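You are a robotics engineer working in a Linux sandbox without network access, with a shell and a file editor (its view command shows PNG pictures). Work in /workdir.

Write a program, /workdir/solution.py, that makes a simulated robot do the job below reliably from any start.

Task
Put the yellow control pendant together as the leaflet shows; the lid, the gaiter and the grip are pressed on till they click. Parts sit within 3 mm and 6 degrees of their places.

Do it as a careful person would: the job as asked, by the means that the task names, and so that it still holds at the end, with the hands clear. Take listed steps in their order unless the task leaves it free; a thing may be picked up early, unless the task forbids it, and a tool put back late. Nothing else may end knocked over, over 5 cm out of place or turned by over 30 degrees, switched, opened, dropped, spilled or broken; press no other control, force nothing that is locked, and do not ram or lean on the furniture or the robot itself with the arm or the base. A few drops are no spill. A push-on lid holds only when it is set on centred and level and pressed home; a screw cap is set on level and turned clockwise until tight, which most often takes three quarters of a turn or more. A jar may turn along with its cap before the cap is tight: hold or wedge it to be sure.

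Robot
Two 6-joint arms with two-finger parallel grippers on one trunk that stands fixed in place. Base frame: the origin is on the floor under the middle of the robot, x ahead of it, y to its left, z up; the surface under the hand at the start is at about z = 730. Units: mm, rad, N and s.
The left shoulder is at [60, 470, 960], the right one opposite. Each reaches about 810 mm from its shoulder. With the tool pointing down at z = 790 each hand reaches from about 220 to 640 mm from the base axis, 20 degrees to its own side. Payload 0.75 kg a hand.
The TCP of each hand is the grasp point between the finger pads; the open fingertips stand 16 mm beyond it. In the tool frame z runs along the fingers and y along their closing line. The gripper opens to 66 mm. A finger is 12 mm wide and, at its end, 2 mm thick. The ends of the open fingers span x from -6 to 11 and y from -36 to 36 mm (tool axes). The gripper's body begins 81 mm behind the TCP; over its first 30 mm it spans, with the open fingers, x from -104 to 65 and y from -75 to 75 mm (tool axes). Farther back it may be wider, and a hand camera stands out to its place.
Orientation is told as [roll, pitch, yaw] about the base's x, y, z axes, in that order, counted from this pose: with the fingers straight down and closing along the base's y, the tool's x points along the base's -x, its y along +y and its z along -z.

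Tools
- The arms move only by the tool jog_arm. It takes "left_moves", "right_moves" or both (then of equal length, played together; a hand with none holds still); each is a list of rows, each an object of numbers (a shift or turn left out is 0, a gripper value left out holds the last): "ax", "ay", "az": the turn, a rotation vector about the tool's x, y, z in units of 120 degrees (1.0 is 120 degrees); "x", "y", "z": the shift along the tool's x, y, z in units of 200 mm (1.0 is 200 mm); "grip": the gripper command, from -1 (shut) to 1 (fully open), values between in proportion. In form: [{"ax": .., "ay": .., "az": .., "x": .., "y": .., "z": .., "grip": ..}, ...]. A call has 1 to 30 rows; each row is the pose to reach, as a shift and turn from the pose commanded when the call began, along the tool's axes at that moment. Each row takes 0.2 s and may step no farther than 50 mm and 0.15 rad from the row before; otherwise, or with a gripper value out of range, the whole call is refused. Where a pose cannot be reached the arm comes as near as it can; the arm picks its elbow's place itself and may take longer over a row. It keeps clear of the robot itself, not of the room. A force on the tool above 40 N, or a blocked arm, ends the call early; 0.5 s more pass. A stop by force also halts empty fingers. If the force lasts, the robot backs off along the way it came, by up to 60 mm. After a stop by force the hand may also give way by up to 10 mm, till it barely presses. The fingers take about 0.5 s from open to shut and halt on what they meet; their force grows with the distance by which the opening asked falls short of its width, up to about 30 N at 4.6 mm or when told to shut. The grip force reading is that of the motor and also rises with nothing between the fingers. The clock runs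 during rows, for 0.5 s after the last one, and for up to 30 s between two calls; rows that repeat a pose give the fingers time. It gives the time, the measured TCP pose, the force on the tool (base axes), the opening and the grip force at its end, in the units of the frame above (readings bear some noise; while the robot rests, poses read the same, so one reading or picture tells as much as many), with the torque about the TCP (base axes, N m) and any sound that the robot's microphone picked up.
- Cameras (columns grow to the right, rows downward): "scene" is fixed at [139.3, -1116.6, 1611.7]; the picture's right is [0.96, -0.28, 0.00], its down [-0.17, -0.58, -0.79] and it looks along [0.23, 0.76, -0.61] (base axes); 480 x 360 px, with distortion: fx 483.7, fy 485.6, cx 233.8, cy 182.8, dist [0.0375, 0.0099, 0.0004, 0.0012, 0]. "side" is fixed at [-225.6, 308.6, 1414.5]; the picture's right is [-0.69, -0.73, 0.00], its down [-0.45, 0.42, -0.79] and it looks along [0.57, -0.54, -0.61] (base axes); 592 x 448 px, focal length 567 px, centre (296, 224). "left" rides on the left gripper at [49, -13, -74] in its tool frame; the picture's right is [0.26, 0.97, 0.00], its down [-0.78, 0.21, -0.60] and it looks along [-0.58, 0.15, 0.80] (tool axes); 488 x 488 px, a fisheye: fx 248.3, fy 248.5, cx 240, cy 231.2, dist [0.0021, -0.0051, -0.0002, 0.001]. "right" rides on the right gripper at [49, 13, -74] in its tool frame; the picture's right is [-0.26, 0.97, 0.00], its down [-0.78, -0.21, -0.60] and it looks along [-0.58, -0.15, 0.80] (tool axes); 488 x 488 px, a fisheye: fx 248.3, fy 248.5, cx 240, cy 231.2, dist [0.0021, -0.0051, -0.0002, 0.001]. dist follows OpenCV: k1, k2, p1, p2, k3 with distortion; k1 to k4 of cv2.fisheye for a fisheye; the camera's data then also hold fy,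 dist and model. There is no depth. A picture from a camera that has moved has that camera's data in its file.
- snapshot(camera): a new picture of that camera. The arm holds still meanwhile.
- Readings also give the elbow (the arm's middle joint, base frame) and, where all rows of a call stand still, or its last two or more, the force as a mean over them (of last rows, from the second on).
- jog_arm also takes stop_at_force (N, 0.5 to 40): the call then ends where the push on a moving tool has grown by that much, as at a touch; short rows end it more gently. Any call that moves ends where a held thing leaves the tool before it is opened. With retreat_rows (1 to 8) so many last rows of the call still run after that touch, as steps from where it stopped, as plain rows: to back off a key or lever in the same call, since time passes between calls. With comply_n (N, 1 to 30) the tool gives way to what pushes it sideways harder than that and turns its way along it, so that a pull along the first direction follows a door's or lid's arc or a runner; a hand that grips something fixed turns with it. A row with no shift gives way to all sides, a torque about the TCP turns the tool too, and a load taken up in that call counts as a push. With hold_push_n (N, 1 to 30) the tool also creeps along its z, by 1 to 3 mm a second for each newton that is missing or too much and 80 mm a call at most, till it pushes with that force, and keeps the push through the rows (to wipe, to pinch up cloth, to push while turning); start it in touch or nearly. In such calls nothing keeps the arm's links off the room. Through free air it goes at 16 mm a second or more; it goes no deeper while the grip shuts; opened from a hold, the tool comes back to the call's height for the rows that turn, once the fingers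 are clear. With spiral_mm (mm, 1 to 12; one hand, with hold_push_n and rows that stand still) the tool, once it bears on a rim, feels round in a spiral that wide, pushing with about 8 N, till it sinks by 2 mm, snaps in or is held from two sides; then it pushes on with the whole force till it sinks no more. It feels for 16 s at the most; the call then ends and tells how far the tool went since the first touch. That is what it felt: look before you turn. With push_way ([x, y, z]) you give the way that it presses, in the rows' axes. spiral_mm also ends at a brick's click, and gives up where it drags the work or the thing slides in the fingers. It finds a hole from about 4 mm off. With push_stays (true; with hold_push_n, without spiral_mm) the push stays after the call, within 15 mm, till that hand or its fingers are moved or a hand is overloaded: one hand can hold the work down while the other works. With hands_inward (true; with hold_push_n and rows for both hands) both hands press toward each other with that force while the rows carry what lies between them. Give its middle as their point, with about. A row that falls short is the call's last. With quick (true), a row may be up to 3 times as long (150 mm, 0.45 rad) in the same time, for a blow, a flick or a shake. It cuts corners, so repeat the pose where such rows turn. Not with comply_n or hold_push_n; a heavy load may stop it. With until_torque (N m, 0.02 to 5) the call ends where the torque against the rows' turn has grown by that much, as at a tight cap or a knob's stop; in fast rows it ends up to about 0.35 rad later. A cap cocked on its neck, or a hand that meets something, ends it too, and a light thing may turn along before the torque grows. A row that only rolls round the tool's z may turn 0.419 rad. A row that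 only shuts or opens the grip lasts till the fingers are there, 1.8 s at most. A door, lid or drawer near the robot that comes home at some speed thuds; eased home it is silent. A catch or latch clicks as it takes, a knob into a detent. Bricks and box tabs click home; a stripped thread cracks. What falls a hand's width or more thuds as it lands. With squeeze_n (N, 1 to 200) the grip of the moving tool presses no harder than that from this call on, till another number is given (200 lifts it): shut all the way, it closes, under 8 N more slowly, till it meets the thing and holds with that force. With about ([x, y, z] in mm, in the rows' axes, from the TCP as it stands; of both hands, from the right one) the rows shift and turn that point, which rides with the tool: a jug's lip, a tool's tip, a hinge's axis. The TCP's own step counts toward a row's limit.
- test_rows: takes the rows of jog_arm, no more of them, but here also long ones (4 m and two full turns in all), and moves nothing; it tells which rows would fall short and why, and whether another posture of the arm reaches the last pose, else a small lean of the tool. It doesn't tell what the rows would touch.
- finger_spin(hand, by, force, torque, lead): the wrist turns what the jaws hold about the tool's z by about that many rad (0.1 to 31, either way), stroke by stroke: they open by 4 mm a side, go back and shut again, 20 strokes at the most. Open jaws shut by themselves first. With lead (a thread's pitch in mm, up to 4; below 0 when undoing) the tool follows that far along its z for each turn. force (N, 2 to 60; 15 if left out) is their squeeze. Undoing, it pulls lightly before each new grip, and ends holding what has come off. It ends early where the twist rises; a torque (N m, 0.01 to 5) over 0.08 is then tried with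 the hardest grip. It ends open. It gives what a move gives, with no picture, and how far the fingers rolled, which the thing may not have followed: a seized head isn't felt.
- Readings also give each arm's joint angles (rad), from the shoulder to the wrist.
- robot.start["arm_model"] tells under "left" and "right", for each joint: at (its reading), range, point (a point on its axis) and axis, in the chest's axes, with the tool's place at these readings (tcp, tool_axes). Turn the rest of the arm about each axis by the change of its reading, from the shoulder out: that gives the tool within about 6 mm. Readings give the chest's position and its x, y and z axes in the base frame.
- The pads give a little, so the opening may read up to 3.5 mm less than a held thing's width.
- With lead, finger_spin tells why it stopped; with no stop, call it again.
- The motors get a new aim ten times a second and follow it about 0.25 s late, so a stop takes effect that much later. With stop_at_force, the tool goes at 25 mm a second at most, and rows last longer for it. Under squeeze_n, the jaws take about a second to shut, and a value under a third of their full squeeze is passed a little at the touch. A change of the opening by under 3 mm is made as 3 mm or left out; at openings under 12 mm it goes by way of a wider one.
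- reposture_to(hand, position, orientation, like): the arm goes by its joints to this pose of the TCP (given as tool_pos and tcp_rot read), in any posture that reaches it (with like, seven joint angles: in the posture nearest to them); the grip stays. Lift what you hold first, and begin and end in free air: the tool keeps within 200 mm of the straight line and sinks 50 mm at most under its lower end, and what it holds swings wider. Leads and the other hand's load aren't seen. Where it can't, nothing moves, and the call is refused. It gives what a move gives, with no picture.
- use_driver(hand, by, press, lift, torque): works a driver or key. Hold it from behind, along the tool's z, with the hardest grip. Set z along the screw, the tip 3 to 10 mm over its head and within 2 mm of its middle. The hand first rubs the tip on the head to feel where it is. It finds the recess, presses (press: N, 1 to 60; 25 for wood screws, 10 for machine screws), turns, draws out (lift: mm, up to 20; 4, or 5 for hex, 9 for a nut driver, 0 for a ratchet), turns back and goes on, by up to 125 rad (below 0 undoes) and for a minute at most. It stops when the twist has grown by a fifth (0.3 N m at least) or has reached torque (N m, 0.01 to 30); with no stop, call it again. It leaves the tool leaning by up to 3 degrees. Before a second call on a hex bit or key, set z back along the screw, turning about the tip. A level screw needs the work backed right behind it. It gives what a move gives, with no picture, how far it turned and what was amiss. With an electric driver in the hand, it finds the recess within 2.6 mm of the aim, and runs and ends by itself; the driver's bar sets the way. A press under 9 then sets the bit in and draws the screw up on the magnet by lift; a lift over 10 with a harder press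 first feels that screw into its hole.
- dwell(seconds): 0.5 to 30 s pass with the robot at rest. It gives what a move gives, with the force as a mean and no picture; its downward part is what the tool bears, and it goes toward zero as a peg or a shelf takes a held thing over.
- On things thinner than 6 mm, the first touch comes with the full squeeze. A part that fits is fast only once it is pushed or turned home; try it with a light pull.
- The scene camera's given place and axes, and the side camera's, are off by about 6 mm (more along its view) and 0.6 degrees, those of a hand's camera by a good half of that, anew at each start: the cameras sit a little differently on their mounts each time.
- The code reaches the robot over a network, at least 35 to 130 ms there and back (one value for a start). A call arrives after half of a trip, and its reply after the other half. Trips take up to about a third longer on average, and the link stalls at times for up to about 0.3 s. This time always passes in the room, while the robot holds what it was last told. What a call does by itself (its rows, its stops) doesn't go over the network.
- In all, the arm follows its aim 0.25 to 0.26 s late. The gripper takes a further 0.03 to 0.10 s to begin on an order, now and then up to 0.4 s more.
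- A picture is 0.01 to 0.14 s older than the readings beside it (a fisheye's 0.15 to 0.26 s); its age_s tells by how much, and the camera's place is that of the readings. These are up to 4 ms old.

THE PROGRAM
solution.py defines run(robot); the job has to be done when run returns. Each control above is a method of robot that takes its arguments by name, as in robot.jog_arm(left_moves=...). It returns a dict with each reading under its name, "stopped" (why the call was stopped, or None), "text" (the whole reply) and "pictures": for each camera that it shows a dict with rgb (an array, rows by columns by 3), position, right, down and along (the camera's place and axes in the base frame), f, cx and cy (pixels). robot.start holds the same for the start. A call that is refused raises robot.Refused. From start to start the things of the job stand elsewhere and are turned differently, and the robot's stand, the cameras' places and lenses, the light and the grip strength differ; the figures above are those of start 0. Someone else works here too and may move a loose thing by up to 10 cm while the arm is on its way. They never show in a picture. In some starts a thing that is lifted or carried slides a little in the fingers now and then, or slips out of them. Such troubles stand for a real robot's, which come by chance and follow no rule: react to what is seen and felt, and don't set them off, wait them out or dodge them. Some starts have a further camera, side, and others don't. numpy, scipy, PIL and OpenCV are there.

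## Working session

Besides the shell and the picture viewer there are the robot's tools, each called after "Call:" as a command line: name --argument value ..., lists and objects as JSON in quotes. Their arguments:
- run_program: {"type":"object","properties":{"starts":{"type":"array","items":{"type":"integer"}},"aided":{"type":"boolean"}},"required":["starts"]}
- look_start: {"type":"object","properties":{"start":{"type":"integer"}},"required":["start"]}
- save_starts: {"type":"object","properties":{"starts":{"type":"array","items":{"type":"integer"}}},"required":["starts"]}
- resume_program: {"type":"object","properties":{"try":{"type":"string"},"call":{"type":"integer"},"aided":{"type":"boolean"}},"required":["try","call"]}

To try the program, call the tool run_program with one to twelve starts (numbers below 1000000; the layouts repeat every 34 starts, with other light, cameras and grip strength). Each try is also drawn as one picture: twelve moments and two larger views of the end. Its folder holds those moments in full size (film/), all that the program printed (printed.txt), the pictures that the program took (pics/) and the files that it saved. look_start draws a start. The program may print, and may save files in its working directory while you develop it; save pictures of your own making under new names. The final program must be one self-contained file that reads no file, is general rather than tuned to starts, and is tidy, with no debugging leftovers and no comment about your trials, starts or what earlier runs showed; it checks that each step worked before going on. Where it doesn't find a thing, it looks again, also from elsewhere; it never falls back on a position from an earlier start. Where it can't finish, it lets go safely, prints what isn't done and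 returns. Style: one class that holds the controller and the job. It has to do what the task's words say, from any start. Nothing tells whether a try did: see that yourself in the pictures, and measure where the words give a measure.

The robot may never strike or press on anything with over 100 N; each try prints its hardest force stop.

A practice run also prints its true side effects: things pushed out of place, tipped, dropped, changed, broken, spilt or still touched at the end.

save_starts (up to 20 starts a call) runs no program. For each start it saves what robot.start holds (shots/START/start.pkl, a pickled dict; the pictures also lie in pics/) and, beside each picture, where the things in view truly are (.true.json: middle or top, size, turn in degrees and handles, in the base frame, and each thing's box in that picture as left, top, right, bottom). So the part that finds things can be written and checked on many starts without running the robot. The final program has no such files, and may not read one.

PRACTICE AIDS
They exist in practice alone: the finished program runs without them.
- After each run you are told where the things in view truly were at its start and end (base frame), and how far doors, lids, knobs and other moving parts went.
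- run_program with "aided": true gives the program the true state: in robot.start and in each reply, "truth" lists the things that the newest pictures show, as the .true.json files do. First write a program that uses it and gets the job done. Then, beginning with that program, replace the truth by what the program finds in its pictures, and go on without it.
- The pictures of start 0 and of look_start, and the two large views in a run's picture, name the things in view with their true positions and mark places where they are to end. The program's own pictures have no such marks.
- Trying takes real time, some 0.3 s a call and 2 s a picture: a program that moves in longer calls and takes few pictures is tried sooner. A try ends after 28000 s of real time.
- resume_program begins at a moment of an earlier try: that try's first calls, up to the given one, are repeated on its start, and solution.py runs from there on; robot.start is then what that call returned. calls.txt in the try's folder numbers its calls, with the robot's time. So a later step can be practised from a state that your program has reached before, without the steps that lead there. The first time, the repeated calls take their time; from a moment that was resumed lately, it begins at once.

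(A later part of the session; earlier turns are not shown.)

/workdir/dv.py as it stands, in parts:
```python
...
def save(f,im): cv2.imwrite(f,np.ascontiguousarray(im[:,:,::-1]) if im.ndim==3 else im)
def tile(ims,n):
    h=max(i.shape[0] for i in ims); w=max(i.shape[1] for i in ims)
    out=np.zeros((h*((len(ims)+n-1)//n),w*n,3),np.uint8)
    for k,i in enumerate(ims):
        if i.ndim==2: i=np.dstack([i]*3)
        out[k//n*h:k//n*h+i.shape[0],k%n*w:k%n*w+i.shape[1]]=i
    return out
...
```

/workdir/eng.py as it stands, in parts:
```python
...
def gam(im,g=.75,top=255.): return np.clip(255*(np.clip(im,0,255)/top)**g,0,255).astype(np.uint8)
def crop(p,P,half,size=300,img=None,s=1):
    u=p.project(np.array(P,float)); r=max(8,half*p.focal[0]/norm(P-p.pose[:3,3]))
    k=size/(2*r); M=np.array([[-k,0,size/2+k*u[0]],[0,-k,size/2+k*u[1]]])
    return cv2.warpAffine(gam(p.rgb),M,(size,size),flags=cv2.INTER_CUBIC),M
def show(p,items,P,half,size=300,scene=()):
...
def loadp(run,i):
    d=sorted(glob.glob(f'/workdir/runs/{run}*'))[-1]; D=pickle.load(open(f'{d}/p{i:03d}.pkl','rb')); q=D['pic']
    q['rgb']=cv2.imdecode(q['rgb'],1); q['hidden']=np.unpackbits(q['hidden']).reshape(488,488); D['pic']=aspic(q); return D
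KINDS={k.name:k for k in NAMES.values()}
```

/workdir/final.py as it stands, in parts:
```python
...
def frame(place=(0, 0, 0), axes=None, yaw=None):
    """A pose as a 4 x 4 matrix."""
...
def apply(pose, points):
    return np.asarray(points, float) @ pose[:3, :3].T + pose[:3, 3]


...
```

```bash
cd /workdir; cat src/e_shapes.py
```

```text
# ---------------------------------------------------------------- the hand and the things

OPEN = 66.0
FINGERTIP = np.array([2.0, 0.0, 15.5])
BLADE = [(8.5, 0.1, 14.8), (-1.2, 0, 14.3), (8.5, 1.7, 14.8), (-1.2, 1.6, 14.3), (-26.6, 7.1, -57), (-26.6, 19, -57),
         (26.5, 6, -48.3), (18, 22, -32)]
KNUCKLE = [(19 + 8.9 * np.cos(a), y, -51.1 + 8.9 * np.sin(a)) for a in np.arange(12) * np.pi / 6 for y in (8, 26.4)]
ROOT = [(x, y, z) for x in (-17.7, 20) for y in (7.3, 26.4) for z in (-58, -85)]
PAD = [(x, y, z) for x in (-6, 6) for y in (0, 2) for z in (0, 15.5)]
HAND_POINTS = skin([box(BLACK, (-19, 14), (-75, 75), (-111, -74)), box(BLACK, (-30, 30), (-38, 38), (-200, -100)),
                    box(BLACK, (-105, -20), (-23, 23), (-155, -99)), box(BLACK, (20, 64), (-26, 26), (-100, -68))], 10)
STAND_FRONT, STAND_TOP = 177.0, 836.5


@lru_cache(maxsize=None)
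def fingers(opening, pieces=(0, 1, 2)):
    """The two fingers in the tool's frame."""
    return [Hull(BLACK, (np.array((BLADE, KNUCKLE, ROOT, PAD)[piece]) + [0, opening / 2, 0]) * [1, side, 1])
            for piece in pieces for side in (-1, 1)]


@lru_cache(maxsize=None)
def finger_points(opening):
    return np.vstack([skin(fingers(opening, (0, 3)), 4), skin(fingers(opening, (1, 2)), 20)])


def walls(colour, outer, inner, zs, x=0.0):
    """A rectangular frame, given by its outer and inner half sizes."""
    return [solid for k in (-1, 1) for solid in (
        box(colour, (x - outer[0], x + outer[0]), (k * inner[1], k * outer[1]), zs),
        box(colour, (x + k * inner[0], x + k * outer[0]), (-inner[1], inner[1]), zs))]


def case_shape():
    solids = [box(PLATE, (-110, 110), (-48, 48), (0.8, 11.8)), box(YELLOW, (-87.2, 87.2), (-21.3, 21.3), (11.8, 16))]
    for k in (-1, 1):
        solids += [box(YELLOW, (-93.1, 93.1), (k * 21.3, k * 27.1), (11.8, 44)),
                   box(YELLOW, (-88.6, 88.6), (k * 21.3, k * 23), (44, 47.4)),
                   box(YELLOW, (k * 87.2, k * 93.1), (-21.3, 21.3), (11.8, 26)),
                   Round(MIRROR, 3, (16, 41.4), k * POST), Round(STEEL, 2.1, (41.4, 42.4), k * POST)]
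        for j in (-1, 1):
            solids += [box(YELLOW, (k * 87.2, k * 93.1), (j * 8.45, j * 21.3), (26, 44)),
                       box(YELLOW, (k * 87.2, k * 88.6), (j * 13.2, j * 21.3), (44, 47.4))]
    return solids


def leaflet_shape():
    """A pale wedge with the yellow drawings of the steps on its face."""
    drawings = [(-153, 197), (-51, 193), (51, 197), (153, 190), (-165, 103), (-52, 110), (50, 125), (140, 105),
                (-165, 28), (-88, 20), (50, 48), (150, 43)]
    return [Hull(TABLE, [(x, y, z) for x in (-210, 210) for y, z in ((-96, 0), (96, 0), (57, 265))]),
            *(Hull(YELLOW, [(x + i, 0.577 * (z + j) - 96 - k, z + j) for i in (-25, 25) for j in (-8, 8) for k in (0, 1)])
              for x, z in drawings)]


# A place on the table that both hands reach.
RELAY = (300, -30)
POST, KEYS, STICK = 62.0, -25.0, 36.0
LABEL = np.array([(x, -27.1, z) for x in np.linspace(-27, 27, 10) for z in (25, 29, 33)])
TILTS = np.radians([sign * angle for angle in (0, 10, 19, 26, 31, 36, 41, 47) for sign in (1, -1)][1:])
# Small turns of the hand about its fingertips, which a part follows as the fingers shut.
SKEWS = [frame(FINGERTIP, turn([x, 0, z])) @ frame(-FINGERTIP) for x in (0, 0.1, -0.1, 0.2, -0.2) for z in (0, 0.1, -0.1, 0.2, -0.2)]
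ROUND, ALONG, ACROSS = 24, (0.0, np.pi), (np.pi / 2, -np.pi / 2)
ON_TABLE = (4, 4, 0.6, 0.004, 0.004, 0.12)


@dataclass
class Grasp:
    """The lowest point of a part that the fingertips reach, which way they close on it, and how wide it is there."""
    point: tuple
    heading: float
    width: float
    cost: float = 0.0
    seats: bool = True

    def pose(self, tilt):
        """The tool's pose in the part's frame; a tilted finger reaches the point with its lower corner."""
        side = np.array([5.0 * np.sign(tilt), 0, 0])
        return (frame(self.point, yaw=self.heading - np.pi / 2) @ frame(side * (1 - abs(tilt)), about_y(tilt) @ TOOL_DOWN)
                @ frame(side - FINGERTIP))


@dataclass(eq=False)
class Hold:
    """A grasp at some tilt, with the tool's pose in the part's frame."""
    grasp: Grasp
    pose: np.ndarray
    cost: float


class Fall:
    """A way in which a part may lie: tipped by some degrees about the line along which it is then taken."""

    def __init__(self, degrees, point, heading, width):
        self.angle, self.axis, grasp = np.radians(degrees), about_z(heading)[:, 0], Grasp(point, heading, width, seats=False)
        level = frame(point) @ inverse(self.tipped())
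        self.holds = [Hold(grasp, level @ Grasp(-4 * UP, heading + flip, width).pose(tilt), (tilt / 0.6) ** 2)
                      for flip in ALONG for tilt in TILTS]

    def tipped(self, less=0.0):
        return frame(axes=turn((self.angle - less) * self.axis))


@dataclass(eq=False)
class Kind:
    """A kind of thing; it looks the same after a turn by a whole circle divided by its symmetry.

    Heights above its seat: it comes in at arrival, is lined up at hover, meets the work at entry and is let go at drop.
    """
    name: str
    solids: list
    symmetry: int = 1
    grasps: tuple = ()
    squeeze: float = 15.0
    arrival: float = 0.0
    hover: float = 0.0
    entry: float = 0.0
    drop: float = 0.0
    tolerance: float = 3.2
    clicks: bool = False
    soft: bool = False
    sure: float = 0.3
    rests: tuple = (0,)
    spread: tuple = ON_TABLE
    falls: tuple = ()

    def __post_init__(self):
        self.points = skin(self.solids, 9)
        self.turns = [frame(yaw=2 * np.pi * k / self.symmetry) for k in range(self.symmetry)]
        self.height = max(solid.high[2] for solid in self.solids)
        inner = lifted(grid(self.points.min(0), self.points.max(0), 9).reshape(-1, 2), self.height / 2)
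        self.bulk = np.vstack([self.points, inner[Delaunay(self.points[:, :2]).find_simplex(inner[:, :2]) >= 0]])

    def laid(self, tipped):
        """The pose over the table of the part when it is tipped in some way."""
        return shifted(tipped, -apply(tipped, self.points)[:, 2].min() * UP)

    def turned_like(self, pose, other):
        """Of the poses that look the same as one, the nearest to another."""
        pose = min((pose @ turn for turn in self.turns), key=lambda same: norm(gap(same, other)[3:]))
        return pose @ frame(yaw=gap(pose, other)[5]) if self.symmetry == ROUND else pose

    def apart(self, pose, seat):
        """How far the farthest of its points lies beside or above its place in a seat."""
        misses = apply(self.turned_like(pose, seat), self.points) - apply(seat, self.points)
        return np.linalg.norm(np.maximum(misses, [-np.inf, -np.inf, 0]), axis=1).max()


CASE = Kind("case", case_shape(), 2, spread=(3, 3, 1, 0.004, 0.004, 0.03))
GROMMET = Kind(
    "slot grommet",
    [box(BLACK, (-3.4, 3.4), (-8.1, 8.1), (0.6, 17.6)),
     *(box(BLACK, (k * 3.4, k * 7.45), (-12, 12), (0.6, 17.6)) for k in (-1, 1))],
    2, [Grasp((0, 0, 4.5), 0, 15), Grasp((0, 0, 8.5), 0, 15, 0.2), Grasp((0, 0, 4.5), np.pi / 2, 24, 0.6, False)], 20,
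    arrival=36, hover=25, entry=18, sure=0.45, falls=[Fall(90, (0, 0, 9), 0, 15), Fall(90, (0, 0, 9), np.pi / 2, 24)])
DAMPER = Kind(
    "damper ring", [Round(RED, 8, (0, 11.7)), Round(BLACK, 3.5, (11.7, 11.75))],
    ROUND, [Grasp((0, 0, 3.5), 0, 16), Grasp((0, 0, 7), 0, 16, 1.0, False)], 5,
    arrival=44, hover=31, entry=26.5, drop=14, soft=True, falls=[Fall(90, (0, 0, 6), 0, 16)])
BOARD = Kind(
    "joystick board",
    [box(GREEN, (-71, 71), (-18, 18), (0, 2.1), [(-POST, 0, 3.8), (POST, 0, 3.8)]),
     box(BLACK, (STICK - 11, STICK + 11), (-10.8, 10.8), (2.1, 14)), Round(MIRROR, 4, (14, 75), STICK),
     *walls(WHITE, (26.6, 16.5), (23.7, 13.6), (2.1, 6), KEYS), *(Round(GOLD, 5.9, (2.1, 2.3), KEYS + x) for x in (-12, 12))],
    1, [*(Grasp((STICK, 0, 5.5), heading, 22) for heading in ALONG + ACROSS),
        *(Grasp((STICK, 0, 35), k * np.pi / 4, 8, 1.5, False) for k in range(8))], 30,
    arrival=36, hover=23, entry=14.5, sure=0.25, rests=(5,), spread=(5, 5, 5, 0.16, 0.16, 0.1),
    falls=[Fall(101, (STICK, 0, 26), heading, 8) for heading in ALONG])
KEYPAD = Kind(
    "keypad",
    [box(GREY, (-23.1, 23.1), (-13.1, 13.1), (0.5, 4.2)), *(Round(GREY, 7.9, (4.2, 27.4), x) for x in (-12, 12))],
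    2, [*(Grasp((12, 0, 15.5), heading, 16) for heading in ACROSS), Grasp((0, 0, 15.5), 0, 40, 0.5, False)], 15,
    arrival=80, hover=7.5, entry=4, sure=0.25, falls=[Fall(102.6, (0, 0, 17), 0, 40)])
GASKET = Kind(
    "gasket", walls(BLUE, (93, 27), (89.2, 23.2), (1, 3.2)),
    2, [*(Grasp((x, 0, 0.5), heading, 54, x / 80) for x in (0, 35, 70) for heading in ACROSS),
        *(Grasp((91.1, 0, 0.5), heading, 3.8, 1.5, False) for heading in ALONG)], 10,
    arrival=72, hover=72, entry=4, tolerance=2.4, soft=True, sure=0.4, rests=(12, 0), spread=(5, 5, 3, 0.02, 0.02, 0.06))
LID = Kind(
    "lid",
    [box(YELLOW, (-93, 93), (-27, 27), (6.8, 11), [(KEYS - 12, 0, 9.5), (KEYS + 12, 0, 9.5), (STICK, 0, 11)]),
     Round(YELLOW, 14, (11, 15.5), STICK, bore=11)],
    1, [*(Grasp((x, 0, 6.3), heading, 54, abs(x) / 100) for x in (0, -30, 30) for heading in ACROSS),
        *(Grasp((x, 0, 6.3), heading, 54, 0.7, False) for x in (-60, 60) for heading in ACROSS),
        *(Grasp((STICK, 0, 11.8), k * np.pi / 4, 28, 1.0, False) for k in range(8))], 30,
    arrival=72, hover=13, entry=7, clicks=True)
GAITER = Kind(
    "gaiter",
    [Round(BLACK, 21.9, (0, 2.8)), Round(BLACK, 18.4, (2.8, 7)), Round(BLACK, (18.4, 10.1), (7, 27)), Round(BLACK, 7, (27, 33.8))],
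    ROUND, [Grasp((0, 0, 30.3), 0, 14)], 15,
    arrival=62, hover=55, entry=24, clicks=True, sure=0.5, falls=[Fall(115.7, (0, 0, 2), 0, 44)])
COLLAR = Kind(
    "collar", [Round(STEEL, 25.2, (9.2, 9.5), bore=19.6)],
    ROUND, [Grasp((0, 0, 2), 0, 50.5)], 15, arrival=58, hover=24, entry=5, sure=0.35)
GRIP = Kind(
    "grip",
    [Round(RED, (9.4, 12.4), (0, 4)), Round(RED, 12.4, (4, 20)), Round(RED, (12.4, 10.8), (20, 25)), Round(RED, (10.8, 6), (25, 27))],
    ROUND, [Grasp((0, 0, 7.5), 0, 25)], 20, arrival=28, hover=19, entry=15, clicks=True, soft=True, sure=0.55, falls=[Fall(90, (0, 0, 13), 0, 25)])
REST = Kind(
    "board rest", [*(box(WOOD, (x - 7, x + 7), (-75, 75), (0, 12)) for x in (-40, 40)), box(WOOD, (-33, 33), (-12, 12), (0, 4))],
    2, sure=0.22)
LEAFLET = Kind("leaflet", leaflet_shape())
PLAINEST = [CASE, LEAFLET, LID, REST, BOARD, GASKET, GAITER, GRIP, COLLAR, KEYPAD, GROMMET, DAMPER]


class Thing:
    """A thing on the table; a part has its seat in the frame of the thing that takes it."""

    def __init__(self, kind, base=None, seat=(0, 0, 0)):
        self.kind, self.solids, self.base, self.seat, self.pose = kind, list(kind.solids), base, frame(seat), None
        self.lost_at, self.deeper = np.array([*RELAY, TABLE_HEIGHT]), 0.0
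        self.holds = [Hold(grasp, grasp.pose(tilt), grasp.cost + (tilt / 0.6) ** 2) for grasp in kind.grasps for tilt in TILTS]

    def distrust(self, failed, missed=False):
        """Make a failed hold less attractive; grip deeper after a miss, and a gaiter that was caught by its cone higher up."""
        self.deeper += 1.5 if missed else -1.5 * (self.kind is GAITER)
        for hold in self.holds:
            hold.cost += 0.2 * (hold is failed) + 0.3 * (hold.grasp is failed.grasp)

    def lose(self, place):
        self.pose, self.lost_at = None, place[:3, 3]

    def top(self, pose, grasp):
        """How far the part at some pose stands above the point of a grasp."""
        return apply(pose, self.kind.points)[:, 2].max() - apply(pose, grasp.point)[2]

    @property
    def goal(self):
        return self.base.goal @ self.seat if self.base else self.pose


@dataclass
class Load:
    """A part in a hand: its pose in the tool's frame, its width, its turn in the seat, and the opening when it was last seen."""
    thing: Thing
    pose: np.ndarray
    width: float
    turn: np.ndarray
    seen_at: float = 0.0

    def shape(self, opening):
        """Its solids, squashed between the fingers if it is soft."""
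        kind, across = self.thing.kind, self.pose[1, :3]
        loss = 1 - (opening + 0.075 * kind.squeeze) / self.width
        if not kind.soft or loss < 0.03 or self.width < 10:
            return kind.solids
        return [Moved(solid, frame(axes=np.eye(3) - loss * np.outer(across, across))) for solid in kind.solids]


@dataclass
class Plan:
    """How an arm takes a part and sets it down, with the part's turn at both ends; with no spot it goes to its seat."""
    cost: float
    arm: Arm
    hold: Hold
    margin: float
    first_turn: np.ndarray
    last_turn: np.ndarray
    spot: np.ndarray = None


def cheapest(plans):
    return min(plans, key=lambda plan: plan.cost)


def cramped(spot, kind, scene):
    """The cost of standing a part close to other things."""
    return 2 * max(0, 1 - clearance(apply(spot, kind.points), scene) / 16) ** 2
```

```bash
cd /workdir; cat src/c_vision.py
```

```text
# ---------------------------------------------------------------- pictures


def tone(rgb):
    """Lightness, redness and yellowness on a log scale."""
    log = np.log(np.asarray(rgb, np.float32) + 10)
    r, g, b = log[..., 0], log[..., 1], log[..., 2]
    return np.stack([(r + g + b) / 3, r - g, g - b], -1)


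class Picture:
    """A camera's picture with its lens and its pose in the base frame."""

    def __init__(self, data):
        self.rgb = np.asarray(data["rgb"], np.float32)
        self.focal = np.array([data["f"], data.get("fy", data["f"])])
        self.centre = np.array([data["cx"], data["cy"]])
        self.fisheye = data.get("model") == "fisheye"
        self.dist = np.array(data.get("dist", np.zeros(5)), float)
        axes = np.array([data["right"], data["down"], data["along"]], float).T
        self.pose = frame(data["position"], Rotation.from_matrix(axes).as_matrix())
        self.hidden = np.zeros(self.rgb.shape[:2], np.uint8)

    def pixels(self, points):
        """Pixels of points given in the camera's frame."""
        x, y, z = np.moveaxis(points, -1, 0)
        if self.fisheye:
            radius = np.hypot(x, y) + 1e-9
            angle = np.arctan2(radius, z)
            scale = angle * np.polyval(np.r_[self.dist[::-1], 1], angle ** 2) / radius
            return np.stack([x * scale, y * scale], -1) * self.focal + self.centre
        x, y = x / np.maximum(z, 1e-3), y / np.maximum(z, 1e-3)
        k1, k2, p1, p2, k3 = self.dist
        r2 = np.minimum(x * x + y * y, 4)
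        scale = 1 + r2 * (k1 + r2 * (k2 + r2 * k3))
        bent = [x * scale + 2 * p1 * x * y + p2 * (r2 + 2 * x * x), y * scale + p1 * (r2 + 2 * y * y) + 2 * p2 * x * y]
        return np.stack(bent, -1) * self.focal + self.centre

    def project(self, points):
        return self.pixels(apply(inverse(self.pose), points))

    def rays(self, pixels):
        """Unit directions of pixels, in the base frame."""
        flat = (np.asarray(pixels, float) - self.centre) / self.focal
        if self.fisheye:
            radius = np.linalg.norm(flat, axis=-1, keepdims=True) + 1e-9
            angle = radius
            for _ in range(3):
                angle = radius / np.polyval(np.r_[self.dist[::-1], 1], angle ** 2)
            ways = np.concatenate([flat / radius * np.sin(angle), np.cos(angle)], -1)
        else:
            ways = np.concatenate([flat, np.ones_like(flat[..., :1])], -1)
            for _ in range(3):
                ways[..., :2] += flat - (self.pixels(ways) - self.centre) / self.focal
        return unit(ways) @ self.pose[:3, :3].T

    def sample(self, pixels, image=None):
        """Interpolated values at an array of pixels."""
        image = self.rgb if image is None else image
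        grid = pixels.astype(np.float32).reshape(len(pixels), -1, 2)
        values = cv2.remap(image, grid, None, cv2.INTER_LINEAR, borderMode=cv2.BORDER_REPLICATE)
        return values.reshape(pixels.shape[:-1] + image.shape[2:])

    def hide(self, solids, pose):
        """Mark the pixels that the hand covers."""
        eye = apply(inverse(pose), self.pose[:3, 3])
        for solid in solids:
            ways = unit(solid.corners - eye)
            ahead = unit(ways.mean(0))
            flat = ways / (ways @ ahead)[:, None] @ np.linalg.svd(ahead[None])[2][1:].T
            rim = solid.corners[ConvexHull(flat).vertices]
            rim = np.linspace(rim, np.roll(rim, -1, 0), 10, axis=1).reshape(-1, 3)
            cv2.fillPoly(self.hidden, [(self.project(apply(pose, rim)) * 4).round().astype(np.int32)], 1, shift=2)
        self.hidden = cv2.dilate(self.hidden, cv2.getStructuringElement(cv2.MORPH_ELLIPSE, (5, 5)))
        self.hidden[HAND_ROW:] = 1

    def shows(self, pixels):
        """Whether pixels lie in the picture and clear of the hand."""
        inside = np.all((pixels > 3) & (pixels < np.array(self.rgb.shape[1::-1]) - 4), -1)
        if self.fisheye:
            inside &= np.linalg.norm((pixels - self.centre) / self.focal, axis=-1) < LENS_RIM
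        spots = np.where(inside[..., None], pixels, 0).round().astype(int)
        return inside & (self.hidden[spots[..., 1], spots[..., 0]] == 0)

    @cached_property
    def likeness(self):
        """For each colour, how much each pixel looks like it when set against the table around it."""
        tones, pixels = tone(cv2.GaussianBlur(self.rgb, (0, 0), 0.6)), grid((0, 0), self.rgb.shape[1::-1], 1)
        spots = self.project(lifted(grid(WORK_AREA[0] + 80, WORK_AREA[1] - 160, 4), TABLE_HEIGHT))
        seen = self.sample(spots, tones)[self.shows(spots) & (self.sample(spots, tones)[..., 1] < 0.14)]
        tones -= np.median(seen[seen[:, 0] >= np.percentile(seen[:, 0], 30)], 0) if len(seen) else 0
        plain = (np.all(np.abs(tones) < (0.45, 0.06, 0.1), -1) & self.shows(pixels)).astype(np.float32)[..., None]
        tones -= cv2.GaussianBlur(tones * plain, (0, 0), 16) / (cv2.GaussianBlur(plain, (0, 0), 16)[..., None] + 0.02)
        likeness = []
        for typical, spread in zip(TONES[:GOLD], TONE_SPREADS):
            misses = (tones - typical) / spread
            misses[..., 0] = np.maximum(misses[..., 0], -misses[..., 0] / 1.7)
            likeness.append(np.exp(-0.5 * np.square(misses).sum(-1)))
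        return likeness

    def backdrop(self, scene, blind):
        """The pixels that the hand or known things of some colours take up, and how much each looks as the scene would."""
        pixels, size = grid((0, 0), self.rgb.shape[1::-1], 2), self.rgb.shape[1::-1]
        depth, colours, _ = cast(scene, self.pose[:3, 3], self.rays(pixels).reshape(-1, 3))

        def widened(mask):
            mask = cv2.dilate(mask.reshape(pixels.shape[:2]).astype(np.uint8), np.ones((3, 3)))
            return cv2.resize(mask, size, interpolation=cv2.INTER_NEAREST)

        covered = widened(np.isfinite(depth) & np.isin(colours, blind)) | ~self.shows(grid((0, 0), size, 1))
        return covered, np.max([likeness * widened(colours == colour) for colour, likeness in enumerate(self.likeness)], 0)


class Pattern:
    """Points at which a resting shape shows its colours, and points around it at which the table shows."""

    def __init__(self, solids, stance):
        half = 1.3 * max(norm(apply(stance, solid.middle)[:2]) + solid.radius for solid in solids) + 5
        pitch, eye = half / 110, UP * 1e4
        spots = grid((-half, -half), (half, half), pitch)
        rays = unit(lifted(spots, 0) - eye).reshape(-1, 3)
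        depth, colours, _ = cast([(solids, stance)], eye, rays)
        tops, colours = (eye[2] + rays[:, 2] * depth).reshape(spots.shape[:2]), colours.reshape(spots.shape[:2])
        tops = tops[tuple(ndimage.distance_transform_edt(np.isinf(tops) | (colours == MIRROR), return_indices=True)[1])]
        self.radius = np.linalg.norm(spots[colours != TABLE], axis=1).max()
        self.cell = float(np.clip(self.radius / 24, 2, 5))
        areas = {colour: np.sum(colours == colour) * pitch ** 2 for colour in set(colours.flat) - {TABLE, MIRROR, GOLD}}
        self.shares = {colour: np.sqrt(area) for colour, area in areas.items() if area > 60}
        self.main, self.groups = max(self.shares, key=self.shares.get), {}
        for colour in (TABLE, *self.shares):
            inward = ndimage.distance_transform_edt(colours == colour) * pitch
            chosen = np.abs(inward - 2.2 * self.cell) < pitch if colour == TABLE else inward >= min(0.6 * inward.max(), self.cell)
            points = np.c_[spots[chosen], (tops[chosen] / 1.5 / self.cell).round() * 1.5 * self.cell]
            self.groups[colour] = np.random.default_rng(0).permutation(points)[:36]

    def match(self, picture, covered, ground, area, turns):
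        """The best poses for the shape within an area of the table and a range of turns, each with a score of up to one."""
        pad = int(self.radius / self.cell) + 5
        spots = grid(area[0] - pad * self.cell, area[1] + pad * self.cell, self.cell)
        likeness, size = [ground, *picture.likeness[1:]], np.subtract(spots.shape[:2], 2 * pad)

        @lru_cache(maxsize=None)
        def layer(colour, height):
            rival = self.main if colour == TABLE else TABLE
            odds = likeness[colour] / (likeness[colour] + likeness[rival] + 0.01)
            image = np.where(covered, np.float32(0.7 if colour == TABLE else 0.2), odds)
            values = picture.sample(picture.project(lifted(spots, TABLE_HEIGHT + height)), image)
            if colour == TABLE:
                return np.maximum(values, layer(TABLE, 0)) if 0 < height < 60 else values
            return cv2.dilate(values, np.ones((2, 2))) if self.cell > 2 else values

        def mean(colour, yaw):
            total, points = np.zeros(size, np.float32), self.groups[colour]
            for (x, y, _), height in zip((points @ about_z(yaw).T / self.cell).round().astype(int) + pad, points[:, 2]):
                total += layer(colour, height)[y:y + size[0], x:x + size[1]]
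            return total / len(points)

        best, yaws = np.zeros(size, np.float32), np.zeros(size)
        for yaw in np.arange(*turns, 1.6 * self.cell / self.radius):
            score = mean(TABLE, yaw)
            for colour, share in self.shares.items():
                score *= mean(colour, yaw) ** float(share / sum(self.shares.values()))
            yaws[score > best] = yaw
            best = np.maximum(best, score)
        layer.cache_clear()
        places, found = spots[pad:-pad, pad:-pad], []
        while len(found) < 3 and best.max() > 0.22:
            index = np.unravel_index(best.argmax(), size)
            found.append((float(best[index]), frame([*places[index], TABLE_HEIGHT], yaw=yaws[index])))
            best[np.linalg.norm(places - places[index], axis=-1) < max(12, 0.4 * self.radius)] = 0
        return found


class Outline:
    """The edges of a shape that a picture should show, and where it does show them."""

    def __init__(self, picture, solids, pose, scene=(), spacing=3.0):
        eye = picture.pose[:3, 3]
        local_eye = apply(inverse(pose), eye)
        parts = []
        for solid in solids:
            pitch = spacing * max(norm(solid.middle - local_eye), 60) / picture.focal[0]
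            parts += solid.edges(local_eye, pitch)
        points, tangents = (np.vstack(part) for part in zip(*parts))
        world = apply(pose, points)
        pixels = picture.project(world)
        along = picture.project(apply(pose, points + 0.1 * tangents)) - pixels
        distance = np.linalg.norm(world - eye, axis=1)
        keep = picture.shows(pixels) & (np.linalg.norm(along, axis=1) > 0.025 * picture.focal[0] / distance)
        scene = [(solids, pose), *scene]
        keep[keep] = cast(scene, eye, unit(world[keep] - eye))[0] > distance[keep] - 0.25
        points, pixels, across = points[keep], pixels[keep], unit(along[keep])[:, ::-1] * [1, -1]
        sides = np.vstack([pixels - 0.9 * across, pixels + 0.9 * across])
        _, colour, normal = cast(scene, eye, picture.rays(sides))
        tones = TONES[colour] + np.outer(normal[:, 2].clip(0, 1) - 1, [0.45, 0, 0])
        (colour_a, colour_b), (tone_a, tone_b) = np.split(colour, 2), np.split(tones, 2)
        contrast = (tone_b - tone_a) * TONE_WEIGHT
        crease = colour_a == colour_b
        either_way = np.isin([colour_a, colour_b], (GREY, STEEL)).any(0) & (colour_a != TABLE) & (colour_b != TABLE)
        contrast[either_way, 0] = 0.101
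        keep = (np.linalg.norm(contrast, axis=1) > 0.1) & ~(crease & (colour_a != YELLOW) & (colour_a != GREY))
        keep &= (colour_a != MIRROR) & (colour_b != MIRROR)
        self.picture, self.points, self.pixels, self.across = picture, points[keep], pixels[keep], across[keep]
        self.contrast, self.either_way = contrast[keep], either_way[keep]
        self.trust = (np.where(crease, 0.4, 1.0) * EDGE_TRUST[[colour_a, colour_b]].min(0))[keep]
        self.found = self.pixels

    def search(self, pose, reach):
        """Look across each edge, up to reach pixels from where the pose puts it; gives the weight of each find."""
        pixels = self.picture.project(apply(pose, self.points))
        offsets = np.arange(-2 * round(reach) - 7, 2 * round(reach) + 8) / 2
        spots = pixels[:, None] + offsets[None, :, None] * self.across[:, None]
        along = self.across[:, None, ::-1] * [1, -1]
        profile = sum(self.picture.sample(spots + k * along) for k in (-1, 0, 1)) / 3
        tones = tone(profile) * TONE_WEIGHT
        change = (tones[:, 6:] - tones[:, :-6])[:, 2:-2]
        change[self.either_way, :, 0] = np.abs(change[self.either_way, :, 0])
        size = np.linalg.norm(self.contrast, axis=1)
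        match = np.einsum("nkc,nc->nk", change, self.contrast / size[:, None])
        match = np.clip(match / np.minimum(size, 0.35)[:, None], 0, None) ** 0.7
        match *= np.clip(np.einsum("nkc,nc->nk", unit(change), unit(self.contrast)), 0, 1)
        match *= self.picture.shows(spots[:, 5:-5])
        best = (match * np.exp(-0.5 * (offsets[5:-5] / reach) ** 2)).argmax(1)
        rows = np.arange(len(best))
        way = unit(profile[rows, best + 8] - profile[rows, best + 2])
        slope = np.einsum("nkc,nc->nk", profile[:, 2:] - profile[:, :-2], way)
        window = best[:, None] + 4 + np.arange(-3, 4)
        peak = window[rows, slope[rows[:, None], window].argmax(1)]
        before, top, after = (slope[rows, peak + k] for k in (-1, 0, 1))
        fine = np.clip((before - after) / (2 * np.minimum(before + after - 2 * top, -1e-3)), -1, 1)
        self.found = pixels + (offsets[peak + 1] + fine / 2)[:, None] * self.across
        self.quality = np.clip((match[rows, best] - 0.25) / 0.5, 0, 1)
        return self.trust * self.quality

    def misses(self, pose):
        return np.sum((self.picture.project(apply(pose, self.points)) - self.found) * self.across, 1)


def fit_shape(pictures, solids, guess, spread, scene=(), reaches=(6, 4, 2.5, 1.5)):
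    """Move a shape till its edges match one or more pictures; spread tells how sure the guess is, in its own axes.

    Gives the pose, the share of edges that agree, and the information matrix.
    """
    def misses(at):
        return np.concatenate([outline.misses(at) for outline in outlines])

    spread = np.asarray(spread, float)
    prior = np.diag(spread ** -2.0) if spread.ndim == 1 else spread
    pose, nudges = guess, np.diag([0.02] * 3 + [2e-4] * 3)
    for reach in reaches:
        outlines = [Outline(picture, solids, pose, scene) for picture in np.atleast_1d(pictures)]
        outlines = [outline for outline in outlines if len(outline.points) >= 8]
        if not outlines:
            return guess, 0.0, prior
        weights = np.concatenate([outline.search(pose, reach) for outline in outlines])
        for scale in np.geomspace(reach / 2, max(reach / 5, 0.45), 4):
            miss = misses(pose)
            rates = np.stack([(misses(pose @ step(n)) - miss) / n.sum() for n in nudges], 1)
            weight = weights / (1 + (miss / scale) ** 2) ** 2 / EDGE_NOISE ** 2
            information = rates.T @ (weight[:, None] * rates) + prior
            pose = pose @ step(-np.linalg.solve(information, rates.T @ (weight * miss) + prior @ gap(guess, pose)))
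    agreement = weights @ (np.abs(misses(pose)) < 1.1) / (sum(outline.trust.sum() for outline in outlines) + 4)
    return pose, float(agreement), information
```

```bash
cd /workdir; ls runs | tail -30 | tr '\n' ' '; echo; for r in runs/03[3589]_start*; do echo "$r: $(grep -h 'SEAT keypad' $r/log.txt | sed 's/.*SEAT keypad //; s/\[[^]]*\]//; s/TRUE//; s/at \[.*//' | cut -c1-50 | tr '\n' '|')"; done
```

```text
033_start115 033_start116 033_start117 034_start113 035_start118 035_start119 035_start120 035_start121 035_start122 035_start123 036_start124 036_start125 036_start126 036_start127 037_start124 037_start125 037_start126 037_start127 038_start128 038_start129 038_start130 038_start131 038_start132 038_start133 039_start134 039_start135 039_start136 039_start138 039_start149 039_start153 
runs/033_start112: 1 0.237  1.4  [0.9 0.2 0.3] yaw -1 tilt 0 |3 0.482  1.87  [0.9 0.2 0.3] yaw -1 tilt 0 |
runs/033_start113: 1 0.566  0.802  [-1.7  0.6  2.3] yaw 0 tilt 5 |
runs/033_start114: 1 0.428  3.03  [ 0.9 -0.9  0.3] yaw 0 tilt 0 |3 0.581  1.86  [ 0.9 -0.9  0.3] yaw 0 tilt 0 |
runs/033_start115: 
runs/033_start116: 1 0.526  1.21  [0.4 0.6 0.3] yaw 0 tilt 0 |
runs/033_start117: 1 0.477  0.901  [ 0.9 -0.6  0.3] yaw 1 tilt 0 |3 0.534  1.26  [ 0.9 -0.6  0.3] yaw 1 tilt 0 |
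runs/035_start118: 1 0.612  1.19  [1.1 0.9 0.3] yaw -1 tilt 0 |3 0.515  1.38  [1.1 0.9 0.3] yaw -1 tilt 0 |
runs/035_start119: 1 0.301  0.971  [ 1.9 -0.7  0.3] yaw 0 tilt 0 |
runs/035_start120: 1 0.41  0.919  [-0.3 -0.   0.3] yaw -1 tilt 0 |3 0.518  1.33  [-0.3 -0.   0.3] yaw -1 tilt 0 |
runs/035_start121: 1 0.618  0.883  [ 0.9 -0.2  0.3] yaw 0 tilt 0 |3 0.534  1.79  [ 0.9 -0.2  0.3] yaw 0 tilt 0 |
runs/035_start122: 1 0.385  1.2  [ 0.  -0.5  0.3] yaw 0 tilt 0 |3 0.554  2.2  [ 0.  -0.5  0.3] yaw 0 tilt 0 |
runs/035_start123: 1 0.464  0.723  [ 0.4 -0.6  0.3] yaw 1 tilt 0 |
runs/038_start128: 1 0.512  0.902  [ 0.6 -0.9  0.3] yaw 0 tilt 0 |3 0.528  1.57  [ 0.6 -0.9  0.3] yaw 0 tilt 0 |
runs/038_start129: 1 0.48  1.37  [-0.5  0.1  0.3] yaw 0 tilt 0 |3 0.557  1.31  [-0.5  0.1  0.3] yaw 0 tilt 0 |
runs/038_start130: 1 0.227  1.28  [-0.4  0.1  0.3] yaw -1 tilt 0 |1 0.662  0.413  [-0.4  0.1  0.3] yaw -1 tilt 0 |
runs/038_start131: 1 0.495  0.981  [0.3 0.2 0.3] yaw 1 tilt 0 |3 0.512  2.04  [0.3 0.2 0.3] yaw 1 tilt 0 |
runs/038_start132: 1 0.305  0.834  [ 0.6 -1.   0.3] yaw 0 tilt 0 |3 0.475  1.74  [ 0.6 -1.   0.3] yaw 0 tilt 0 |
runs/038_start133: 1 0.725  1.07  [-0.8 -0.9  0.3] yaw 0 tilt 0 |
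runs/039_start134: 1 0.5  0.82  [0.9 0.1 0.3] yaw 0 tilt 0 |2 0.267  2.49  [0.9 0.1 0.3] yaw 0 tilt 0 |1 0.512  1.51  [-1.1 -0.   0.3] yaw 0 tilt 0 |2 0.594  2.01  [-1.1 -0.   0.3] yaw 0 tilt 0 |
runs/039_start135: 1 0.327  1.87  [ 0.3 -0.3  0.3] yaw 0 tilt 0 |2 0.624  1.89  [ 0.3 -0.3  0.3] yaw 0 tilt 0 |3 0.551  1.83  [ 0.3 -0.3  0.3] yaw 0 tilt 0 |
runs/039_start136: 1 0.462  1.03  [-0.5 -0.2  0.3] yaw 0 tilt 0 |2 0.659  3.18  [-0.5 -0.2  0.3] yaw 0 tilt 0 |
runs/039_start138: 1 0.465  1.38  [0.4 0.2 0.3] yaw -1 tilt 0 |2 0.353  1.53  [0.4 0.2 0.3] yaw -1 tilt 0 |3 0.492  1.4  [0.4 0.2 0.3] yaw -1 tilt 0 |
runs/039_start149: 
runs/039_start153: 1 0.405  2.8  [0.1 1.7 0.3] yaw 0 tilt 0 |2 0.428  1.99  [0.1 1.7 0.3] yaw 0 tilt 0 |1 0.532  1.23  [ 1.1 -0.3  0.3] yaw 0 tilt 0 |2 0.619  0.927  [ 1.1 -0.3  0.3] yaw 0 tilt 0 |
```

```bash
cd /workdir; cat lg.sh hv.py pv.py; awk '/===== 5/,/===== 6/' runs/039_start134/log.txt | grep -v '^   pic' | cut -c1-190 | head -70
```

```text
#!/bin/bash
# lg.sh RUNGLOB FROM TO : log of parts FROM..TO
f=$(ls -d runs/$1* | tail -1)/log.txt
awk -v a=$2 -v b=${3:-$2} '/^=====/{k=$2} k!="" && k>=a && k<=b' $f | grep -v -E "^   pic|CHECKPOINT" | sed -E 's/ +/ /g; s/\[ /[/g; s/Grasp\(point=//; s/heading=//; s/, cost.*seats=[A-Za-z]*\)//; s/([0-9]\.[0-9])[0-9]+/\1/g' | cut -c1-150
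# hv.py half size run:pic... : raw crop round the fingertips, bright; with the load at its believed pose
from eng import *
import sys
half=float(sys.argv[1]); size=int(sys.argv[2]); ims=[]
for a in sys.argv[3:]:
    raw=a.endswith('r'); run,i=a.rstrip('r').split(':'); D=loadp(run,int(i)); p=D['pic']
    kind=KINDS[D['load'][0]]; T=D['tool']@D['load'][1]; P=apply(T,[0,0,kind.height/2])
    im=crop(p,P,half,size)[0] if raw else show(p,[(kind.solids,T)],P,half,size)
    if raw: im=gam(im,.7,220)
    cv2.putText(im,a[-8:],(4,16),0,.5,(255,255,0),1); ims.append(im)
dv.save('v/a.png',dv.tile(ims,min(len(ims),max(1,1400//size))))
# pv.py RUN size ids... : raw pictures (turned upright)
from eng import *
import sys
size=int(sys.argv[2]); ims=[]
for a in sys.argv[3:]:
    run,i=a.split(':') if ':' in a else (sys.argv[1],a)
    D=loadp(run,int(i)); im=cv2.resize(gam(D['pic'].rgb)[::-1,::-1][50:,25:463],(size,size),interpolation=cv2.INTER_AREA); cv2.putText(im,a,(4,16),0,.5,(255,255,0),1); ims.append(im)
dv.save('v/a.png',dv.tile(ims,min(len(ims),max(1,1400//size))))
===== 5 keypad cpu 43
[441.4] PLAN keypad right -0.375 Grasp(point=(12, 0, 15.5), heading=1.5707963267948966, width=16, cost=0.0, seats=True) 0.00685 None
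[441.4] travel right [ 479.53 -378.9   797.97] 1 25.8
[447.4] locate keypad 0.635 0.635 [-0.57  0.02  1.92 -0.61 -0.29 -1.53]
[455.8] at grasp [0.44 0.28 0.12] [0.6 0.5 0.1]
[457.9] closed 14.4 16.0 [-1.16 -0.72 -1.48] [ 0.06 -0.54  2.27]
[459.3] load 0.763 True [  0.95  -0.63  -0.99  -4.51 -25.53  25.47] 14.4
[459.3] travel right [ 528.46 -170.77  870.38] 2 28.1
[467.5] load 0.431 False [ 0.04  0.04  0.27 -0.58  1.65 -1.39] 14.4
[467.5] locate case 0.689 0.689 [ 1.23 -0.25  0.48  1.62  0.63  0.54]
[475.9] load 0.305 False [ 0.1  -0.14  0.31 -2.43 -7.02 -2.45] 14.4
[475.9] locate case 0.68 0.68 [-0.02  0.41 -0.05 -0.36 -2.18 -1.48]
[491.2] lined up [-0.09  0.14  7.96] [-0.76 -2.84  4.11]
[492.1] down 6 [-0.49  0.13  5.86] [0.8 0.4 0.2] 14.4
[493.1] step 1.1 [-0.59  0.03  5.07] [-0.3  0.9  1.9] 14.4 [-2.85 -0.44 -4.02]
[494.0] step 1.1 [-0.44 -0.11  3.36] [1.  0.5 1.1] 14.4 [-1.81  1.38  4.05]
[495.0] step 1.1 [-1.22 -0.27  1.63] [ 0.5 -0.4  1.5] 14.4 [ 0.07 -1.72  5.04]
[495.9] step 1.1 [-1.32 -0.53 -0.5 ] [-1.8 -2.   1.9] 14.4 [ 2.08 -1.81  5.07]
[495.9] load 0.489 False [  0.33   0.    -0.01  -1.75 -11.04   1.39] 14.4
[495.9] end [-1.32 -0.53 -0.5 ]
[501.1] locate case 0.695 0.695 [-0.18 -0.5  -0.05  0.98  1.62  0.11]
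[501.1] SEAT keypad 1 0.5 [-0.45  0.62  0.21  1.33  1.8   1.31] 0.82 TRUE [0.9 0.1 0.3] yaw 0 tilt 0 at [529.0, -162.0, 774.0]
[501.1] travel right [ 514.89 -118.34  843.45] 1 29.5
[509.7] locate case 0.856 0.856 [-0.63  0.17 -0.22 -1.13  0.53 -0.45]
[509.7] SEAT keypad 2 0.267 [-0.52  1.84  0.93 10.39 15.64 -7.16] 2.49 TRUE [0.9 0.1 0.3] yaw 0 tilt 0 at [529.0, -162.0, 774.0]
[509.7]   perch 0.456 22.1
[509.7]   perch 0.454 22.0
[509.7]   perch 0.442 22.4
[509.7]   perch 0.429 19.8
[509.7]   perch 0.412 21.7
[509.7]   perch 0.34 16.6
[509.7] TROUBLE the keypad lies askew TRUE [0.9 0.1 0.3] yaw 0 tilt 0 at [529.0, -162.0, 774.0]
[509.7] PLAN keypad right -0.374 Grasp(point=(12, 0, 15.5), heading=1.5707963267948966, width=16, cost=0.0, seats=True) 2.96 None
[509.7] travel right [ 523.53 -169.18  849.03] 2 27.3
[518.6] locate keypad 0.413 0.413 [-0.1  -0.14 -0.75 -0.2   0.15 -5.75]
   WIDTH 311 right 46.1 -> 32.3 0.1 t 521.2
[538.8] at grasp [0.68 1.01 1.73] [ 0.1 -1.3  0.7]
[539.7] at grasp [ 1.07  1.21 -0.17] [0.6 0.4 0.3]
[542.1] BAD GRASP 0
[544.8] TROUBLE the fingers got no good hold of the keypad TRUE [0.9 0.1 0.3] yaw 0 tilt 0 at [529.0, -162.0, 774.0]
[544.8] PLAN keypad right -0.363 Grasp(point=(12, 0, 15.5), heading=-1.5707963267948966, width=16, cost=0.0, seats=True) 2.97 None
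[544.8] travel right [ 523.46 -165.1   848.22] 2 26.5
[551.8] locate keypad 0.369 0.369 [ 0.27 -1.39 -0.18 -0.03  0.18 -2.33]
   WIDTH 327 right 41.9 -> 32.3 0.0 t 554.6
[565.4] at grasp [-0.19 -0.27  1.49] [1.2 0.6 0.8]
[566.4] at grasp [-0.9  -0.58 -1.82] [-1.9 -0.8  1.5]
[568.9] BAD GRASP 0
[571.6] TROUBLE the fingers got no good hold of the keypad TRUE [0.9 0.1 0.3] yaw 0 tilt 0 at [529.0, -162.0, 774.0]
[571.6] PLAN keypad right 0.00462 Grasp(point=(12, 0, 15.5), heading=1.5707963267948966, width=16, cost=0.0, seats=True) 9.43 None
[571.6] travel right [ 521.77 -171.17  848.51] 2 25.6
[578.7] locate keypad 0.353 0.353 [ 1.49  0.78 -2.17  0.01 -0.05  1.6 ]
   WIDTH 340 right 46.1 -> 33.9 0.1 t 581.3
   WIDTH 341 right 33.9 -> 31.0 0.0 t 583.6
[587.3] at grasp [2.56 0.96 0.14] [-0.6 -0.3  0.8]
[590.1] BAD GRASP 0
[592.8] TROUBLE the fingers got no good hold of the keypad TRUE [-0.1  0.   0.3] yaw 0 tilt 0 at [529.0, -161.0, 774.0]
[592.8] PLAN keypad right 0.00462 Grasp(point=(12, 0, 15.5), heading=-1.5707963267948966, width=16, cost=0.0, seats=True) 9.43 None
[592.8] travel right [ 523.48 -148.76  846.33] 1 28.1
[594.6] locate keypad 0.266 0.266 [-0.34  0.08  0.31  0.02 -0.26  4.57]
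[594.6] travel right [ 515.1  -117.75  843.24] 1 30.0
[602.6] travel right [ 330. -330.  950.] 1 30.0
[608.1] travel left [ 503.85 -106.27  824.21] 1 30.0
[613.1] travel left [330. 300. 950.] 1 30.0
[618.1] travel right [ 502.36 -176.47  938.29] 1 30.0
[620.7] suspect keypad 0.711 0.728 err [-10.  -1.  28.] yaw 1 tilt 7/0
[620.7] travel right [ 525.32 -217.82  862.24] 1 30.0
[626.7] travel right [ 507.52 -121.47  870.95] 3 30.0
[633.1] travel right [ 502.85 -189.07  875.18] 1 24.8
[637.0] examine keypad 0.35 err [-3.  1.  3.] yaw 2 tilt 10/0
[637.0] travel right [ 330. -330.  950.] 1 30.0
```

```bash
cd /workdir; awk '/===== 5/,/===== 6/' runs/039_start134/log.txt | grep -E '^   pic|SEAT' | head -12 | cut -c1-80; cat > t33.py <<'E'
from eng import *
import sys
ims=[]
for a in sys.argv[1:]:
    run,i=a.split(':'); D=loadp(run,int(i)); p=D['pic']
    case=[T for n,T in D['things'] if n=='case'][0]
    board=[T for n,T in D['placed'] if n=='joystick board'][0]
    G=board@frame((KEYS,0,2)); P=apply(G,[0,0,14])
    scene=[(CASE.solids,case)]+[(KINDS[n].solids,T) for n,T in D['placed']]
    ims.append(gam(crop(p,P,40,330)[0],.8,230)); ims.append(show(p,[(KEYPAD.solids,G)],P,40,330,scene))
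dv.save('v/a.png',dv.tile(ims,4))
E
```

```text
   pic 60 call 271
   pic 61 call 279
   pic 62 call 282
   pic 63 call 287
   pic 64 call 299
   pic 65 call 303
[501.1] SEAT keypad 1 0.5 [-0.45  0.62  0.21  1.33  1.8   1.31] 0.82 TRUE [0.9 0
   pic 66 call 306
[509.7] SEAT keypad 2 0.267 [-0.52  1.84  0.93 10.39 15.64 -7.16] 2.49 TRUE [0.9
   pic 67 call 309
   pic 68 call 325
   pic 69 call 338
```

```bash
cd /workdir; python t33.py 039_start134:65 039_start134:66 039_start134:63 039_start134:61
```

```text
(no output)
```

View /workdir/v/a.png

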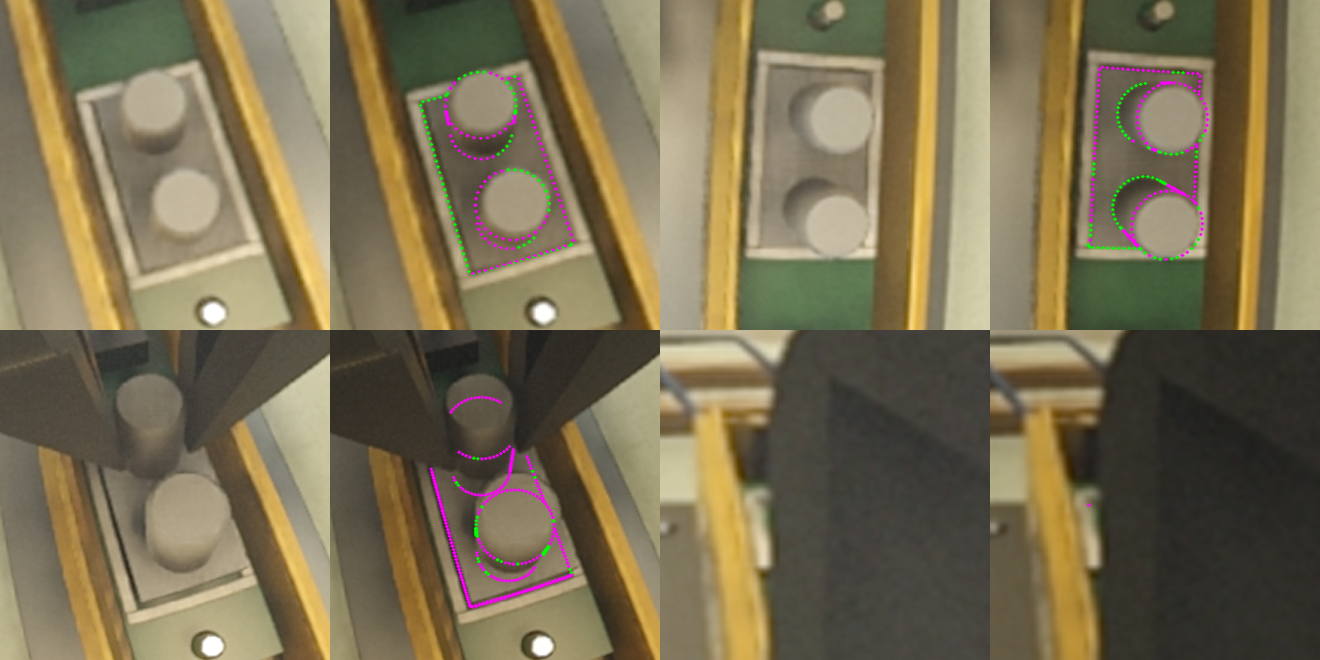

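```bash
cd /workdir; grep -H -E "askew|not seen in its seat" runs/03[13589]_start*/log.txt | sed 's/runs.//; s/.log.txt//' | cut -c1-140; echo; for r in runs/03[589]_start*; do echo "${r#runs/}: $(grep -h 'SEAT gasket' $r/log.txt | sed 's/.*SEAT gasket //; s/\[[^]]*\]//; s/TRUE.*tilt/t/; s/at \[.*//' | cut -c1-50 | tr '\n' '|')"; done
```

```text
031_start107:[591.0] TROUBLE the keypad lies askew TRUE [ 1.5 -0.3  0.3] yaw 0 tilt 0 at [421.0, -85.0, 774.0]
031_start107:[705.6] TROUBLE the keypad lies askew TRUE [ 0.5 -0.2  2.3] yaw -2 tilt 10 at [421.0, -84.0, 776.0]
031_start107:Stopped: the keypad lies askew, the keypad has slid too far in the fingers, the right arm fell short, the fingers got no good h
031_start108:[424.9] TROUBLE the damper ring is not seen in its seat TRUE [-7.6  9.8  1.1] yaw -1 tilt 90 at [426.0, -140.0, 753.0]
031_start108:Stopped: the damper ring is not seen in its seat, the damper ring was not found. Not fitted: damper ring, joystick board, keypa
033_start113:[808.3] TROUBLE the gasket lies askew TRUE [-1.   0.   2.4] yaw 0 tilt 1 at [452.0, -187.0, 778.0]
033_start113:[898.1] TROUBLE the gasket lies askew TRUE [-2.   1.   2.4] yaw 0 tilt 1 at [453.0, -185.0, 778.0]
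033_start114:[714.2] TROUBLE the gasket lies askew TRUE [3.  0.  2.4] yaw 0 tilt 1 at [420.0, -163.0, 778.0]
033_start114:[794.5] TROUBLE the gasket lies askew TRUE [-3.   0.   2.4] yaw 0 tilt 1 at [420.0, -157.0, 778.0]
033_start116:[744.7] TROUBLE the gasket lies askew TRUE [-2.   0.   2.4] yaw 0 tilt 1 at [470.0, -158.0, 778.0]
038_start130:[566.6] TROUBLE the keypad is not seen in its seat TRUE [-0.4  0.1  0.3] yaw -1 tilt 0 at [370.0, -184.0, 774.0]
039_start134:[509.7] TROUBLE the keypad lies askew TRUE [0.9 0.1 0.3] yaw 0 tilt 0 at [529.0, -162.0, 774.0]
039_start153:[575.0] TROUBLE the keypad lies askew TRUE [0.1 1.7 0.3] yaw 0 tilt 0 at [545.0, -82.0, 774.0]

035_start118: 1 0.939  0.375 t 0 |3 0.964  0.213 t 0 |
035_start119: 
035_start120: 1 0.942  0.375 t 0 |3 0.958  0.286 t 0 |
035_start121: 1 0.937  0.387 t 0 |3 0.939  0.373 t 0 |
035_start122: 
035_start123: 1 0.979  1.01 t 0 |3 0.97  0.721 t 0 |
038_start128: 1 0.948  0.487 t 0 |3 0.954  0.657 t 0 |
038_start129: 1 0.97  1.1 t 0 |3 0.926  0.385 t 0 |
038_start130: 1 0.946  0.287 t 0 |3 0.925  0.409 t 0 |
038_start131: 1 0.949  0.347 t 0 |3 0.961  0.586 t 0 |
038_start132: 1 0.935  0.507 t 0 |3 0.955  0.545 t 0 |
038_start133: 1 0.944  1.92 t 0 |3 0.953  0.449 t 0 |
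039_start134: 1 0.913  0.324 t 0 |2 0.94  0.633 t 0 |3 0.951  0.313 t 0 |
039_start135: 1 0.937  0.372 t 0 |2 0.962  0.392 t 0 |3 0.965  0.468 t 0 |
039_start136: 1 0.945  0.568 t 0 |2 0.959  0.697 t 0 |3 0.951  0.604 t 0 |
039_start138: 1 0.949  0.673 t 0 |2 0.945  0.459 t 0 |3 0.927  0.544 t 0 |
039_start149: 
039_start153: 1 0.956  0.27 t 0 |2 0.959  0.223 t 0 |3 0.96  0.293 t 0 |
```

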